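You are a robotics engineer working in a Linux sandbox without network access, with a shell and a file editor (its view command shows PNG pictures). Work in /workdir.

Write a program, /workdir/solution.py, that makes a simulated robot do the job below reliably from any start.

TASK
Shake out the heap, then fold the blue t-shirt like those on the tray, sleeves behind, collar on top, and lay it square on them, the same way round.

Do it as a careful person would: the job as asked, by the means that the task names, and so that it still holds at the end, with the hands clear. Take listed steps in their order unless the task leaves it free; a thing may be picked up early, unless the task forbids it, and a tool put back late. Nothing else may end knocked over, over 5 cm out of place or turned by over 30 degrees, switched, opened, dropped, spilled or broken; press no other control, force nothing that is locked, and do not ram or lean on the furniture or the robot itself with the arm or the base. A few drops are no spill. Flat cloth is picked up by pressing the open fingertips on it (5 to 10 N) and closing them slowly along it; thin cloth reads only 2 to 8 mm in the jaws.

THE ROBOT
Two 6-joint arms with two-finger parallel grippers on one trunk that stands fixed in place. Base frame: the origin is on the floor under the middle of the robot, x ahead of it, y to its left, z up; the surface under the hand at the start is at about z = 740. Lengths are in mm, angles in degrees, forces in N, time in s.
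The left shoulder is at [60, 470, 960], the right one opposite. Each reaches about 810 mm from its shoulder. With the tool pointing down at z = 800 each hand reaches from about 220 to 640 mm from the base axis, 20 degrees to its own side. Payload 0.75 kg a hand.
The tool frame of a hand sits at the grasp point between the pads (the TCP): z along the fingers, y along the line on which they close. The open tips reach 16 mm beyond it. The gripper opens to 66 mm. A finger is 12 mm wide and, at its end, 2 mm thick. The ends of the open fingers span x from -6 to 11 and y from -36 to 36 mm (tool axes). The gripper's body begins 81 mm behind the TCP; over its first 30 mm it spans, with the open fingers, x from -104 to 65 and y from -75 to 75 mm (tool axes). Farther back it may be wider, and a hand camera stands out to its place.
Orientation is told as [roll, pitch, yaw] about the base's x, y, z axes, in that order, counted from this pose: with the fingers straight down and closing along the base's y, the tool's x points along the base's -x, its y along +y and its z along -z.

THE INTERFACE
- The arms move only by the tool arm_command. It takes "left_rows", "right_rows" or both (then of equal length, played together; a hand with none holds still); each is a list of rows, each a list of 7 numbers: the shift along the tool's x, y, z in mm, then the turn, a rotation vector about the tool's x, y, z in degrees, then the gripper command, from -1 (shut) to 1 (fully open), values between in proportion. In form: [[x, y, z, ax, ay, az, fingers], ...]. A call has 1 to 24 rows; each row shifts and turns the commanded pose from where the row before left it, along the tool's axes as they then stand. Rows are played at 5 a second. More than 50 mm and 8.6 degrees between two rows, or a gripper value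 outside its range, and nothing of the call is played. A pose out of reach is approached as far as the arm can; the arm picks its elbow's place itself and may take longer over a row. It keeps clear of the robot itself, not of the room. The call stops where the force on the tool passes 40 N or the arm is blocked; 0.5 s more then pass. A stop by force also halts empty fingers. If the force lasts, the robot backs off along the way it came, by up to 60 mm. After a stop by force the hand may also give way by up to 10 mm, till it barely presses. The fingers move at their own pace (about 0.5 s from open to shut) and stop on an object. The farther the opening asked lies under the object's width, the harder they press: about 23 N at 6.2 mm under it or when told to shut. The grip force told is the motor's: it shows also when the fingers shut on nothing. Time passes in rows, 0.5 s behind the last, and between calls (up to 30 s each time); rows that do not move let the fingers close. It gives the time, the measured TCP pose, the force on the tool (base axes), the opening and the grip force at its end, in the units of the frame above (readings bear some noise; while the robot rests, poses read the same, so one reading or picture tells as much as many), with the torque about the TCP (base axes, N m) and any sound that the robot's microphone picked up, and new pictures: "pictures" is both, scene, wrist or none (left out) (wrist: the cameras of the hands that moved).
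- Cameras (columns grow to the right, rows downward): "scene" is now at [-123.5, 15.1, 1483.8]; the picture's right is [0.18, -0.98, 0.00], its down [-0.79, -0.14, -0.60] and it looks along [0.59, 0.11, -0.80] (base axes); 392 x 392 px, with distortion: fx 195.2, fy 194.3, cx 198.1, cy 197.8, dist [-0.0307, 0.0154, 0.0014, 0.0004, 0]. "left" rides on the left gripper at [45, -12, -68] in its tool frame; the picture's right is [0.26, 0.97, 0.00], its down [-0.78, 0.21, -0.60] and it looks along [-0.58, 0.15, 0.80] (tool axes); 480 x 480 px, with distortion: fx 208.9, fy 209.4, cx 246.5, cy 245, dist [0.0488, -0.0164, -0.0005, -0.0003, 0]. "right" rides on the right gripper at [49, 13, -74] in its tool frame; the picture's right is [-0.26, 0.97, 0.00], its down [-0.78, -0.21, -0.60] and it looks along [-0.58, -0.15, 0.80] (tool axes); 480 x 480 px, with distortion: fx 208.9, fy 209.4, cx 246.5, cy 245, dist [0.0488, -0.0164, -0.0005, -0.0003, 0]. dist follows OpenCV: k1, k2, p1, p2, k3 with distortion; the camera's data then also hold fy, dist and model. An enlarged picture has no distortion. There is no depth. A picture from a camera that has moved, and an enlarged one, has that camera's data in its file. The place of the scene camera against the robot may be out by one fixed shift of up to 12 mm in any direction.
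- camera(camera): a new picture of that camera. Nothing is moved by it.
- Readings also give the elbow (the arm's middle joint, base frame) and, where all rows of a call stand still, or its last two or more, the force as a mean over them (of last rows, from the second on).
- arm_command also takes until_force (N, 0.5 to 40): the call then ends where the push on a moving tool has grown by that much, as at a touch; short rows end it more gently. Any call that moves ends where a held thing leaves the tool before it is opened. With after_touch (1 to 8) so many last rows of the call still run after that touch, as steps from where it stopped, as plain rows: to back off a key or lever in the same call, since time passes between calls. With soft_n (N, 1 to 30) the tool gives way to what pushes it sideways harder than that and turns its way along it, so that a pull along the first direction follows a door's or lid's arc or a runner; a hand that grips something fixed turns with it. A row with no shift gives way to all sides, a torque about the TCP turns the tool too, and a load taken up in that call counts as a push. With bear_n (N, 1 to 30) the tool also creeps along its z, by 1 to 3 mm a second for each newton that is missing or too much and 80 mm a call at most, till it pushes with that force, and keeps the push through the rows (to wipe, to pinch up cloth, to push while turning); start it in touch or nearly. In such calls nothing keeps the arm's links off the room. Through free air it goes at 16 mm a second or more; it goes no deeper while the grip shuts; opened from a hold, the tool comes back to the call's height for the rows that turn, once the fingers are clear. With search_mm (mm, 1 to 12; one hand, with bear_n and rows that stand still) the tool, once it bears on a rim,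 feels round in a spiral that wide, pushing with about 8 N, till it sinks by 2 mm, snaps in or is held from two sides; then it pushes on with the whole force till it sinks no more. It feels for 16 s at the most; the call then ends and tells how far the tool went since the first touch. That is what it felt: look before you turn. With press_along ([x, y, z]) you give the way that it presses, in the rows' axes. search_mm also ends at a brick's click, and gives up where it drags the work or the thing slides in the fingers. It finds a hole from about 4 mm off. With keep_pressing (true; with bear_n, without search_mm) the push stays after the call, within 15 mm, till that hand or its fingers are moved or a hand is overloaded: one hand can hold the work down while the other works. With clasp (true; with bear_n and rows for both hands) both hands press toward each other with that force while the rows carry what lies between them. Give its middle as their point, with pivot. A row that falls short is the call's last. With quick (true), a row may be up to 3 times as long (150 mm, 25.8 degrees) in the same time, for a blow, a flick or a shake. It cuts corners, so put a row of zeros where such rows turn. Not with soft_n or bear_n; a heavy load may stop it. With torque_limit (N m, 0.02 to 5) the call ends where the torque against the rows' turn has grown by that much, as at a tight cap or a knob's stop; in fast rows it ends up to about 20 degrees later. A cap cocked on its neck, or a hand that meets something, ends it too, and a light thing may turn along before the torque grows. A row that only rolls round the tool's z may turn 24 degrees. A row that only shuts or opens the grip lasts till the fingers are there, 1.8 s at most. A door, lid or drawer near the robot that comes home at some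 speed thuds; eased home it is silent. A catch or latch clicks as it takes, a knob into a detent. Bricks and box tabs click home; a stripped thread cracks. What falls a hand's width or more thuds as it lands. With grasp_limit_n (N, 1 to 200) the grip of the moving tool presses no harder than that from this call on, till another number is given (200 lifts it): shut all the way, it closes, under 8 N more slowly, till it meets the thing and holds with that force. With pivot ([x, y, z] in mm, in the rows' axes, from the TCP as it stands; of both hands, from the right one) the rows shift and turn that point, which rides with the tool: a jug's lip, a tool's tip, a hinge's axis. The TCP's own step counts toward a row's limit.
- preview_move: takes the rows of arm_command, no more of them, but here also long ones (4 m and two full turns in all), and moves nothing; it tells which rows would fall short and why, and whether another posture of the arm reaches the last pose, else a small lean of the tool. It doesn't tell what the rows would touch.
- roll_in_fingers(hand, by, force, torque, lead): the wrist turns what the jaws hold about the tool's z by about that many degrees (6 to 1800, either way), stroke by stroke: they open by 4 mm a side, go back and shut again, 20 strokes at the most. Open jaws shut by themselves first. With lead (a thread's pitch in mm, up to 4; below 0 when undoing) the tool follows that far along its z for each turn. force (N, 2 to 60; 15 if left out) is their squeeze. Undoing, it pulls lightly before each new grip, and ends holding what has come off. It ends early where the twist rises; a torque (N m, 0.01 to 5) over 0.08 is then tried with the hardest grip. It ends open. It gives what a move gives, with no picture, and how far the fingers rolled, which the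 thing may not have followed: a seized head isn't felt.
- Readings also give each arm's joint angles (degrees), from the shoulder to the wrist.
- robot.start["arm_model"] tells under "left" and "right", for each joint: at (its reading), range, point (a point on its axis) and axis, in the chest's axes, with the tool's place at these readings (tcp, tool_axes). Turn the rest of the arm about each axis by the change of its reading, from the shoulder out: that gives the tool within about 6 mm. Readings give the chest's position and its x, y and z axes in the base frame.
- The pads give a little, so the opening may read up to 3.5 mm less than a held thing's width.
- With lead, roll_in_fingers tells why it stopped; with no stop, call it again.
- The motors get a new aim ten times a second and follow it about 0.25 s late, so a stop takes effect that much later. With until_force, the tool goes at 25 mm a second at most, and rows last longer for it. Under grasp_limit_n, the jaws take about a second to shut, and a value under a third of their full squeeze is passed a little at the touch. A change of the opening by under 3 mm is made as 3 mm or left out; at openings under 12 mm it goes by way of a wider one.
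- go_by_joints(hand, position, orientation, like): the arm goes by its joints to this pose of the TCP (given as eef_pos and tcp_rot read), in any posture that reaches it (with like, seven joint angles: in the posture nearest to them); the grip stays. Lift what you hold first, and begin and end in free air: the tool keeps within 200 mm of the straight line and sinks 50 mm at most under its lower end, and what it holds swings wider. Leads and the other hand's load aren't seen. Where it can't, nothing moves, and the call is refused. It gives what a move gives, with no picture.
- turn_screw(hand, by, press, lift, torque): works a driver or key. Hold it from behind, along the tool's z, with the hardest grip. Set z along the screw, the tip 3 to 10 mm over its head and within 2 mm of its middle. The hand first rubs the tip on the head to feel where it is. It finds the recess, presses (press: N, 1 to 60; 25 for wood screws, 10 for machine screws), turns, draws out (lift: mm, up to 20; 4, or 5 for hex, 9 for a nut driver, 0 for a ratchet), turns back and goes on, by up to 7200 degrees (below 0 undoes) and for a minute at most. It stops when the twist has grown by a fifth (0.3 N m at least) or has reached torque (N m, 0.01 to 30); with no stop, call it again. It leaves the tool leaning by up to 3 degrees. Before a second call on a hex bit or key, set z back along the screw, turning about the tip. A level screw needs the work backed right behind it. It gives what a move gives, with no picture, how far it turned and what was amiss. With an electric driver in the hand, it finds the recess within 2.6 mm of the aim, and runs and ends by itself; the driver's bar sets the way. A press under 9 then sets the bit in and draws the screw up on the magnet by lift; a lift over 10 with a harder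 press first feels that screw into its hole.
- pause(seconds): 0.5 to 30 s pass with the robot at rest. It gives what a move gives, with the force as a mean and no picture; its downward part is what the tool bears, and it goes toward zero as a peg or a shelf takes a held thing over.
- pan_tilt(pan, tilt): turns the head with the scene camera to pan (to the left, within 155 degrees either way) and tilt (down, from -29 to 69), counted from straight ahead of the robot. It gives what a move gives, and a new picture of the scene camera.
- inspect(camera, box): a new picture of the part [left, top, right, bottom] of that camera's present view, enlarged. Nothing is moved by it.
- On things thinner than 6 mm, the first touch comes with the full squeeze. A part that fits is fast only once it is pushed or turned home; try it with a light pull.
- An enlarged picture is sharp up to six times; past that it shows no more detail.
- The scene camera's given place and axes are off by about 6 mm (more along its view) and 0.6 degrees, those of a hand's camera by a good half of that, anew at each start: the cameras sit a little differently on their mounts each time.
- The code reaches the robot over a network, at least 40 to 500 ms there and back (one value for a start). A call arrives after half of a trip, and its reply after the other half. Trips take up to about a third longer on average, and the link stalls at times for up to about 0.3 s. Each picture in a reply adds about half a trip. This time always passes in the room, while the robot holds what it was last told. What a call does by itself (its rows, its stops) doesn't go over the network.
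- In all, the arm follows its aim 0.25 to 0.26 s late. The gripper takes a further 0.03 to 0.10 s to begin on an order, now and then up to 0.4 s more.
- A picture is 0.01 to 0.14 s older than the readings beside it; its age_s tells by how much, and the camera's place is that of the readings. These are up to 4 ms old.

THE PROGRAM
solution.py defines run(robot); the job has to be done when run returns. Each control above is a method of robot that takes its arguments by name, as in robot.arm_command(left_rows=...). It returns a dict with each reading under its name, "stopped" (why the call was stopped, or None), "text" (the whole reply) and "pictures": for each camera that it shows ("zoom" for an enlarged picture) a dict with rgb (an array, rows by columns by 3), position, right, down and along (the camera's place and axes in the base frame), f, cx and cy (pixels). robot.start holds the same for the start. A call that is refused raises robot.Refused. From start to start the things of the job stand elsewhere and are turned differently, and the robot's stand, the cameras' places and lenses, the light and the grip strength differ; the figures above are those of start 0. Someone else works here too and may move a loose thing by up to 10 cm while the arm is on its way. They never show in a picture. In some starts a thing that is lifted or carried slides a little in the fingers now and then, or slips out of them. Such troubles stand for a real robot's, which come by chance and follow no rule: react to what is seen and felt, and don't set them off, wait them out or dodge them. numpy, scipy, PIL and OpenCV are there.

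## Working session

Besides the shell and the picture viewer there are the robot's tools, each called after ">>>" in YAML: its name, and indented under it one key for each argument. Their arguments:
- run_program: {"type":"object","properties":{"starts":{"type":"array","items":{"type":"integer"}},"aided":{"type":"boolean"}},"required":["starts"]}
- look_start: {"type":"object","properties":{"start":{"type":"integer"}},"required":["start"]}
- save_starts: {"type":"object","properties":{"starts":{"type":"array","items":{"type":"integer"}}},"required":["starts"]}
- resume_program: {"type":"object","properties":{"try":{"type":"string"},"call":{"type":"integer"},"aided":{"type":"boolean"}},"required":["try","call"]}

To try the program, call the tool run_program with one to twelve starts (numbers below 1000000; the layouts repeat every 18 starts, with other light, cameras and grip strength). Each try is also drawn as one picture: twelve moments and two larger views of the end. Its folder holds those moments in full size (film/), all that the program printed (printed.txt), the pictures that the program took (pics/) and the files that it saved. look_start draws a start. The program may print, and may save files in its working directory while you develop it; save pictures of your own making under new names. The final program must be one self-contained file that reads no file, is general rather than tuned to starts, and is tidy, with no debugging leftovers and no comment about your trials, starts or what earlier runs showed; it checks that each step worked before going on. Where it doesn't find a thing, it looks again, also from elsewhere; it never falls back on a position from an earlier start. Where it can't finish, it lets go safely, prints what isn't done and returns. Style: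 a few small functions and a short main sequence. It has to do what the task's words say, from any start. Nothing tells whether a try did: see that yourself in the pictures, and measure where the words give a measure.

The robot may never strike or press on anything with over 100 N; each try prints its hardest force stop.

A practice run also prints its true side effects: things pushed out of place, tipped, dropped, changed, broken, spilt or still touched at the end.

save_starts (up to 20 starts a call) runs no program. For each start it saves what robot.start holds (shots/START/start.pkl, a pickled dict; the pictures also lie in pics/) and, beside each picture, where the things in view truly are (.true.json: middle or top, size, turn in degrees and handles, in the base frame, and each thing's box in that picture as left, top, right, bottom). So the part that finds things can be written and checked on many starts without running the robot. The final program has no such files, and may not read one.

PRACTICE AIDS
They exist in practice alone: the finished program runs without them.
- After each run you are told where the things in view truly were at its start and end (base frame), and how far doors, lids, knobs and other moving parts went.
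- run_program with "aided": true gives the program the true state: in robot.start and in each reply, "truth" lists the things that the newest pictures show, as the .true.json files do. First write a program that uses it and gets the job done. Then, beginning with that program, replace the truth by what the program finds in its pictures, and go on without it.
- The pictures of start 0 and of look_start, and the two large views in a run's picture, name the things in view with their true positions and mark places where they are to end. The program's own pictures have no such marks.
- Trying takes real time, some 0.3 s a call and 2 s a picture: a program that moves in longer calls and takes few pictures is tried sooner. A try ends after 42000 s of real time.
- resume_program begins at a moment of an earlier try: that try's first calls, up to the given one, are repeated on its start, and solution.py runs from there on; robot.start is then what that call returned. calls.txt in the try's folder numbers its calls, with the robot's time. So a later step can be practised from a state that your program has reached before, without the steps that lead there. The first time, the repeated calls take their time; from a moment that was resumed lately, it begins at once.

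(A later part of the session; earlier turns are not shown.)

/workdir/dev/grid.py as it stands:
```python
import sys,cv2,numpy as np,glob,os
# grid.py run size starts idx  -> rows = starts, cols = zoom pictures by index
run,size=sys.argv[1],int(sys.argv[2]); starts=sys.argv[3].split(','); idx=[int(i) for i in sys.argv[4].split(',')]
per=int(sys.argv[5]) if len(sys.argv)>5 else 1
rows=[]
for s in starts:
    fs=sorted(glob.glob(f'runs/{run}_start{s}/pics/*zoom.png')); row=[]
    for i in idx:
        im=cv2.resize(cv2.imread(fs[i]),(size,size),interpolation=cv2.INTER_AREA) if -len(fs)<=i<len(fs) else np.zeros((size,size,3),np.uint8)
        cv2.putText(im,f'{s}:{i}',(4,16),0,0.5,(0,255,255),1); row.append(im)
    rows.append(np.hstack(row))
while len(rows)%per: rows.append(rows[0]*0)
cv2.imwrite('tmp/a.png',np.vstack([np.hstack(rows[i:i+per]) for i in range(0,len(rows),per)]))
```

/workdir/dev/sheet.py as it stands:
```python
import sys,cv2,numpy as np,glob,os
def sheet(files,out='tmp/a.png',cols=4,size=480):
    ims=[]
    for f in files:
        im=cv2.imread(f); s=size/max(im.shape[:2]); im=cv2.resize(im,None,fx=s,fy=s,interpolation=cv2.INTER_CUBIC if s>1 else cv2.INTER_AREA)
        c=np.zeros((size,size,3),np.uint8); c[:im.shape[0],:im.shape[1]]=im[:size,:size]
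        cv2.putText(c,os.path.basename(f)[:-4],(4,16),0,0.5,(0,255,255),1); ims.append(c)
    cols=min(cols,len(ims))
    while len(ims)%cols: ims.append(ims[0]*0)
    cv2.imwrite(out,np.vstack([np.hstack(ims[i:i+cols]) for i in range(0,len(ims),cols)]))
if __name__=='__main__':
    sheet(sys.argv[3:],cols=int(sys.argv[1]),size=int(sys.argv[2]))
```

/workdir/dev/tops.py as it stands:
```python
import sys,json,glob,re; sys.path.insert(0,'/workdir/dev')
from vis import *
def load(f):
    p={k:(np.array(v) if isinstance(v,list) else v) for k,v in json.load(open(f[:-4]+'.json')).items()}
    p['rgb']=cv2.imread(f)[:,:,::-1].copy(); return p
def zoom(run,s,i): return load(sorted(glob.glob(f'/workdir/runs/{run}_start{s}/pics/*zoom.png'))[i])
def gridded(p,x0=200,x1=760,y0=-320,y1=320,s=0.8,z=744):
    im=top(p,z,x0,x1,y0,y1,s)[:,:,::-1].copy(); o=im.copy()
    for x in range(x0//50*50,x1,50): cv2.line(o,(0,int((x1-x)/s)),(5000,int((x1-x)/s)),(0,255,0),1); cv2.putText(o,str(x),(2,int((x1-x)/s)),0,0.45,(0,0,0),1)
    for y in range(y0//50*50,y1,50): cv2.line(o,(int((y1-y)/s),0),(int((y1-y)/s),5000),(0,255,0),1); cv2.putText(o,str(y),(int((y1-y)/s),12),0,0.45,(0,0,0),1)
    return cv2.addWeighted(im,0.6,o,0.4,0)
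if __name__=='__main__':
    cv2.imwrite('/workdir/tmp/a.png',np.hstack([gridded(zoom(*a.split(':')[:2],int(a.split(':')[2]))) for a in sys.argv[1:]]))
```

```bash
cd /workdir; for s in 0 1 2 6 7 8 11 17; do echo -n "$s: "; grep -o 'open [0-9.]*' runs/013_start$s/log.txt | cut -c6- | tr '\n' ' '; grep -E '^(half|stretch|SETBACK)|!!' runs/013_start$s/log.txt | cut -c1-200 | tr '\n' ' '; grep zoom runs/013_start$s/log.txt | tail -1; done; python3 dev/grid.py 013 245 0,1,2,6,7,8,11,17 3,4,5,6,7,8,9,10
```

```text
0: 0.2 0.2 0.2 0.65 0.83 0.15 0.51 0.11 0.23 0.23 0.23 stretch 445 426 half 224.5862845094237 348.2478452121051 1.507290510267424 #59 t=109.5 zoom10 own [[348, -69, 743], [364, -80, 743], [445, 9, 759], [401, -17, 741]] neck [446.0, -105.0, 749.0] open 0.23 top 782.0
1: 0.2 0.2 0.2 0.21 stretch 620 624 SETBACK the cloth lies out of reach #26 t=41.8 zoom3 own [[579, 285, 779], [415, 338, 746], [448, 329, 741], [341, 348, 758]] neck [548.0, 269.0, 771.0] open 0.21 top 803.0
2: 0.2 0.2 0.2 0.24 stretch 620 612 SETBACK the cloth lies out of reach #26 t=43.8 zoom3 own [[500, 335, 766], [408, 208, 742], [476, 283, 741], [337, 321, 743]] neck [565.0, 317.0, 768.0] open 0.24 top 803.0
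6: 0.2 0.2 0.2 0.7 0.87 0.15 0.53 0.11 0.19 0.27 0.28 stretch 515 495 half 231.47426656255226 330.02058253652586 0.4246576709351899 #61 t=114.1 zoom10 own [[437, -82, 741], [407, -78, 742], [464, 4, 756], [431, -18, 749]] neck [432.0, -108.0, 745.0] open 0.28 top 780.0
7: 0.2 0.2 0.2 0.66 0.91 0.15 0.53 0.09 0.19 0.24 0.26 stretch 480 449 half 224.93232101901773 328.01930788951233 0.3797765167371807 #60 t=127.7 zoom10 own [[449, -91, 742], [397, -69, 741], [433, 2, 766], [397, -5, 747]] neck [443.0, -93.0, 757.0] open 0.26 top 794.0
8: 0.2 0.2 0.2 0.68 0.82 0.17 0.52 0.13 0.24 0.24 0.25 #10 !! None ['right hand out of reach, approached as far as the arm can: row 3 (row 3: joint 2 at its end (1 is at the shoulder); short by 0.0 mm and 0.0 degrees)'] stretch 480 461 half 235.20180196295829 332.0524533979055 1.221850078871725 #60 t=136.1 zoom10 own [[342, -33, 742], [395, -77, 744], [452, 3, 772], [386, -7, 747]] neck [428.0, -98.0, 743.0] open 0.25 top 786.0
11: 0.2 0.2 0.2 0.68 0.85 0.15 0.5 0.1 0.18 0.27 0.28 stretch 515 498 half 236.04682171771205 322.0052885698936 0.05175666975206639 #61 t=115.8 zoom10 own [[462, -85, 742], [390, -46, 747], [437, -3, 758], [405, -12, 741]] neck [445.0, -95.0, 743.0] open 0.28 top 785.0
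17: 0.2 0.2 0.2 0.66 0.9 0.15 0.52 0.12 0.18 0.25 0.26 stretch 480 454 half 227.0486401056743 326.1515156945519 -1.9485275962787796 #60 t=115.9 zoom10 own [[385, -57, 742], [368, -70, 752], [433, -17, 760], [428, 31, 742]] neck [438.0, -96.0, 742.0] open 0.26 top 780.0
```

View /workdir/tmp/a.png

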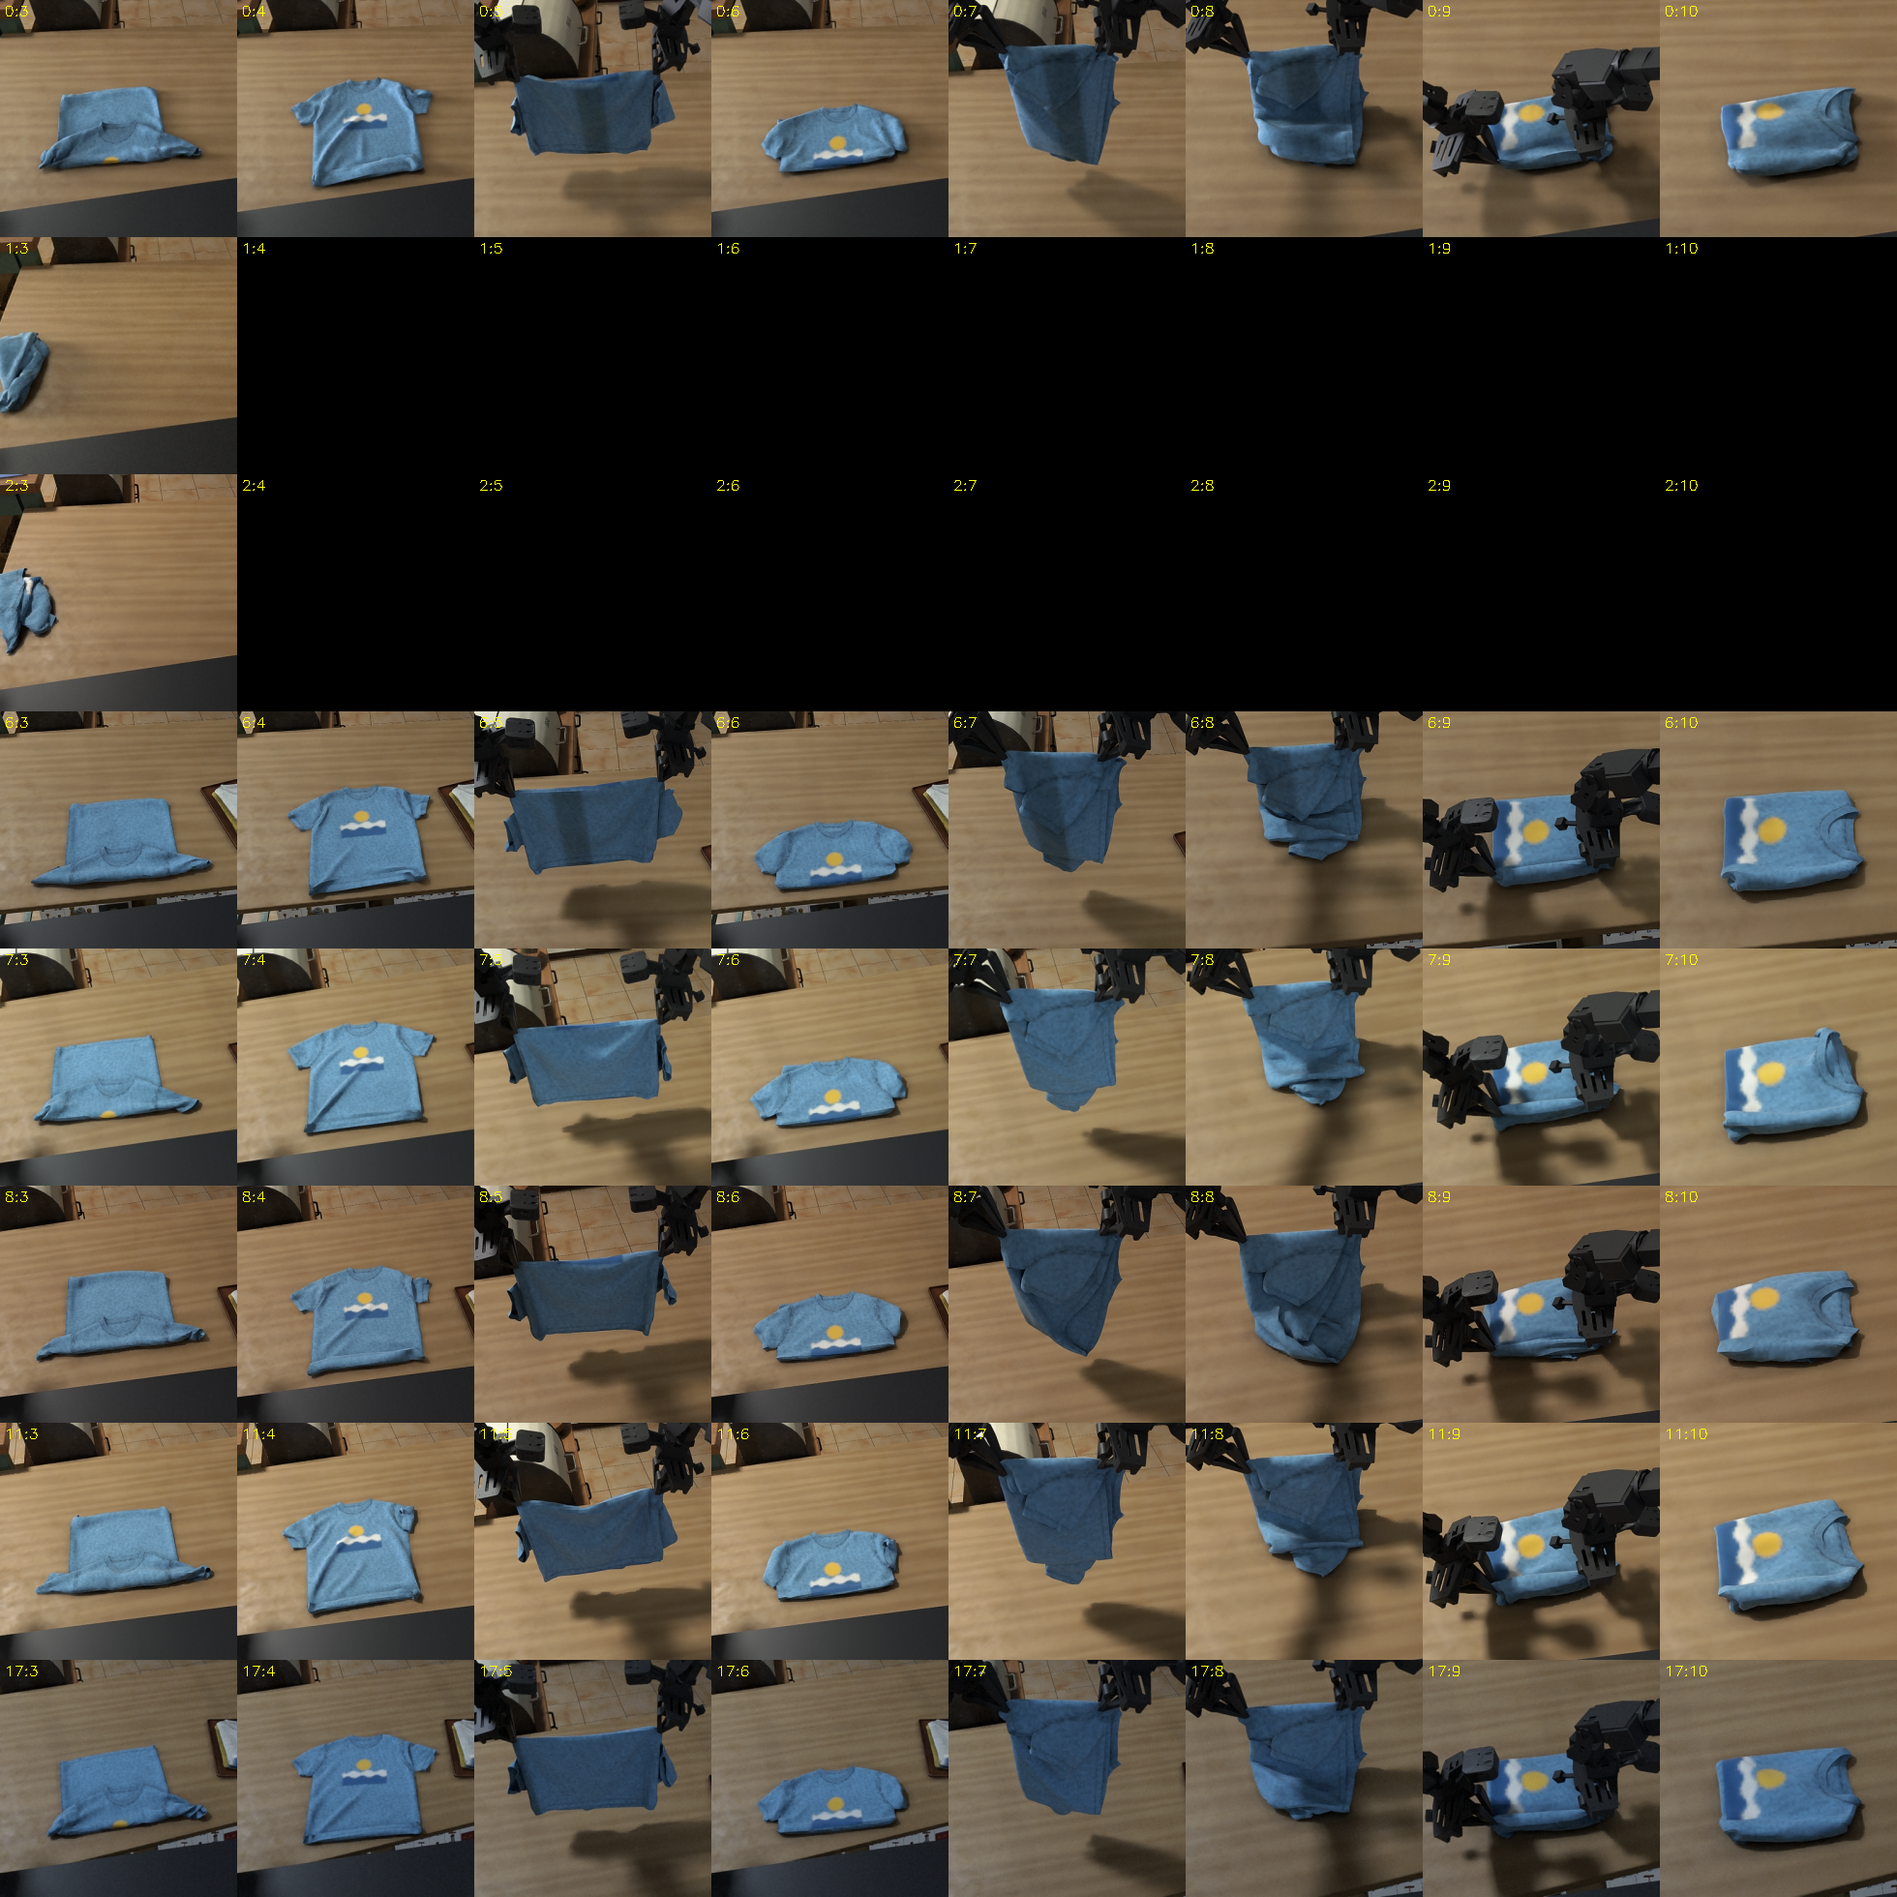

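```bash
cd /workdir; python3 dev/topg.py 013 0,6,7,8,11,17 10 290 600 -150 170 1.0 760; cp tmp/a.png tmp/b.png; python3 dev/sheet.py 6 320 $(for s in 0 6 7 8 11 17; do ls runs/013_start$s/pics/*left.png | tail -1; done); python3 -c "
import cv2,numpy as np
a=cv2.imread('tmp/a.png');b=cv2.imread('tmp/b.png');h=b.shape[0]//2;b=np.hstack([b[:h],b[h:,:640]]);cv2.imwrite('tmp/a.png',np.vstack([b,a]))"; for s in 1 2; do sed -n 8,15p runs/013_start$s/log.txt | cut -c1-220; done; grep -A16 'STEP sides' runs/013_start6/log.txt | cut -c1-220
```

```text
#6 t=7.2 zoom2 own [[365, -66, 741], [436, -76, 741], [462, -190, 741], [412, 7, 741]] neck [521.0, -128.0, 748.0] open 0.2 top 857.0
heap [[413.0, 14.0], [547.0, -170.0]]
  .7 t=10.2  l [408.3, 17.0, 887.5] [-0.1, -4.8, -52.2] F[-7.3, 8.6, -0.8] o=50.0 r [541.7, -172.8, 887.5] [0.4, -4.4, 31.3] F[-9.7, -6.0, -0.6] o=50.0
  .8 t=11.9  l [410.7, 12.9, 771.7] [-0.1, -5.5, -52.5] F[-0.3, -1.4, 2.3] o=50.0 r [547.9, -168.8, 769.4] [0.3, -5.1, 31.3] F[1.6, 0.1, 1.6] o=50.0
  .9 t=13.4 bear l [410.9, 12.6, 763.6] [-0.1, -5.5, -52.4] F[-4.4, 3.8, 4.2] o=50.0 r [546.6, -169.4, 759.5] [0.3, -4.8, 31.3] F[-6.7, -3.5, 6.1] o=50.0
  .10 t=15.7 bear l [412.7, 11.1, 762.4] [0.0, -6.0, -52.6] F[-5.2, 5.7, 9.4] o=3.1 r [544.7, -164.1, 757.7] [0.5, -4.8, 31.7] F[-12.6, -6.2, 8.7] o=0.0
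  .11 t=19.2  l [517.3, 194.9, 1154.7] [17.6, -21.0, -72.8] F[-3.5, 1.9, -5.4] o=2.7 r [516.3, -162.8, 1152.3] [-20.0, -26.0, 74.0] F[3.6, 1.6, -1.7] o=0.0
  .12 t=20.3  l [519.2, 211.5, 1152.4] [16.7, -19.0, -72.4] F[0.0, -0.1, -4.0] o=2.7 r [515.2, -174.7, 1153.5] [-19.6, -24.3, 74.0] F[4.5, 3.3, -0.4] o=0.0
#6 t=6.7 zoom2 own [[363, -98, 741], [435, -100, 741], [472, -210, 741], [402, -20, 741]] neck [525.0, -143.0, 748.0] open 0.2 top 857.0
heap [[402.0, -13.0], [555.0, -187.0]]
  .7 t=9.6  l [402.1, -5.3, 888.2] [0.0, -6.3, -54.4] F[-8.5, 10.3, -1.9] o=49.8 r [545.8, -185.7, 887.3] [0.5, -4.6, 29.4] F[-10.4, -5.7, 0.0] o=50.0
  .8 t=11.2  l [406.9, -11.4, 771.8] [0.0, -5.6, -54.6] F[1.2, -0.2, 1.6] o=49.8 r [550.5, -184.1, 768.5] [0.4, -5.4, 29.5] F[1.4, 1.5, 2.4] o=50.0
  .9 t=12.7 bear l [406.0, -10.2, 760.0] [0.0, -5.1, -54.6] F[-5.6, 8.5, 2.7] o=49.8 r [549.2, -184.7, 756.8] [0.4, -5.0, 29.6] F[-4.1, -2.9, 3.1] o=50.0
  .10 t=19.5 bear l [406.6, -17.1, 757.0] [0.0, -6.3, -54.9] F[-3.1, 5.0, 7.4] o=2.5 r [556.0, -193.5, 756.1] [0.0, -5.0, 28.9] F[-5.9, -5.5, 8.4] o=0.0
  .11 t=22.7  l [521.4, 191.5, 1150.4] [17.6, -20.6, -72.4] F[-0.7, 0.1, -4.0] o=2.5 r [508.9, -149.9, 1152.5] [-19.8, -25.9, 74.7] F[0.2, 0.1, -3.2] o=0.0
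  .12 t=24.0  l [521.9, 208.2, 1150.4] [16.6, -18.7, -72.3] F[1.8, -0.9, -1.6] o=2.5 r [507.0, -163.0, 1156.2] [-18.9, -24.5, 74.7] F[-1.3, -0.6, -3.4] o=0.0
STEP sides after call 46
#47 t=85.1 zoom6 own [[472, 171, 742], [477, -114, 751], [381, -191, 741], [404, 219, 756]] neck [497.0, 0.0, 748.0] open 0.53 top 765.0
half 231.47426656255226 330.02058253652586 0.4246576709351899
  .48 t=87.8  l [299.5, -90.7, 875.2] [-1.4, -15.9, -6.1] F[-4.8, 15.0, -0.3] o=39.8 r [457.0, -77.4, 875.8] [-0.1, 5.0, 3.8] F[-10.5, -10.2, 0.5] o=40.0
  .49 t=89.3  l [299.2, -89.1, 759.4] [1.2, -14.7, -7.0] F[-5.1, 14.0, 6.5] o=40.0 r [459.6, -74.8, 759.4] [-0.5, 5.7, 3.7] F[2.5, 1.4, 3.8] o=40.0
  .50 t=90.5 bear l [299.8, -90.9, 759.4] [0.9, -14.9, -6.9] F[-4.8, 15.6, 8.3] o=40.0 r [460.0, -74.3, 758.1] [-0.4, 5.5, 3.7] F[5.0, 2.9, 10.8] o=40.0
  .51 t=97.2 bear l [300.8, -93.7, 758.9] [0.2, -15.2, -6.9] F[-3.3, 9.4, 9.0] o=3.2 r [460.0, -74.1, 758.6] [-0.2, 5.5, 4.0] F[-4.9, -5.5, 7.5] o=7.0
gap 155.4020056995956 183.09413666164602 {'left': (np.float64(-6.4746057765104865), 15), 'right': (np.float64(3.7753272739418833), -5)}
  .52 t=101.8  l [448.3, 107.0, 1141.3] [5.5, -35.2, -102.1] F[-10.4, 5.2, -7.9] o=2.0 r [448.2, -61.4, 1126.7] [18.6, 22.0, -84.5] F[0.7, 0.2, -4.0] o=4.0
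#53 t=101.8 zoom7 own [[438, -55, 860], [446, -71, 1059], [415, 22, 988], [479, 21, 816]] neck [471.0, -94.0, 1041.0] open 0.11 top 1147.0
  .54 t=105.9  l [554.8, 107.5, 911.2] [2.3, -33.2, -100.4] F[-13.4, 5.3, -1.3] o=2.0 r [547.7, -60.3, 909.9] [14.8, 16.0, -86.7] F[-11.8, -8.1, -1.9] o=3.8
#55 t=105.9 zoom8 own [[450, -82, 748], [542, -74, 843], [511, 11, 765], [440, -16, 751]] neck [576.0, -101.0, 829.0] open 0.19 top 915.0
  .56 t=109.5  l [362.1, 105.1, 771.2] [-0.4, -32.1, -98.6] F[2.5, -1.5, 2.8] o=2.0 r [362.2, -60.3, 772.1] [0.3, 5.0, -89.1] F[1.8, 0.8, 3.0] o=3.6
#57 t=109.5 zoom9 own [[437, -82, 741], [405, -78, 742], [464, 4, 757], [431, -18, 749]] neck [430.0, -108.0, 744.0] open 0.27 top 782.0
  .58 t=110.8  l [361.5, 105.5, 769.8] [-0.2, -31.9, -98.9] F[0.7, 0.3, 1.6] o=30.0 r [361.8, -60.5, 771.4] [0.2, 5.0, -89.2] F[0.2, 0.9, 1.6] o=29.6
  .59 t=112.2  l [358.1, 142.0, 875.8] [-2.0, -31.3, -98.8] F[-1.7, 0.8, -4.7] o=30.0 r [355.2, -67.7, 882.8] [-1.3, 3.5, -88.8] F[0.0, -0.2, -3.5] o=29.6
  .60 t=114.1  l [325.6, 468.9, 1001.0] [-0.5, 1.6, -0.7] F[-1.1, -0.1, -3.5] o=66.0 r [326.1, -471.7, 1007.0] [0.2, 0.7, -0.6] F[6.1, 0.2, 1.8] o=65.6
```

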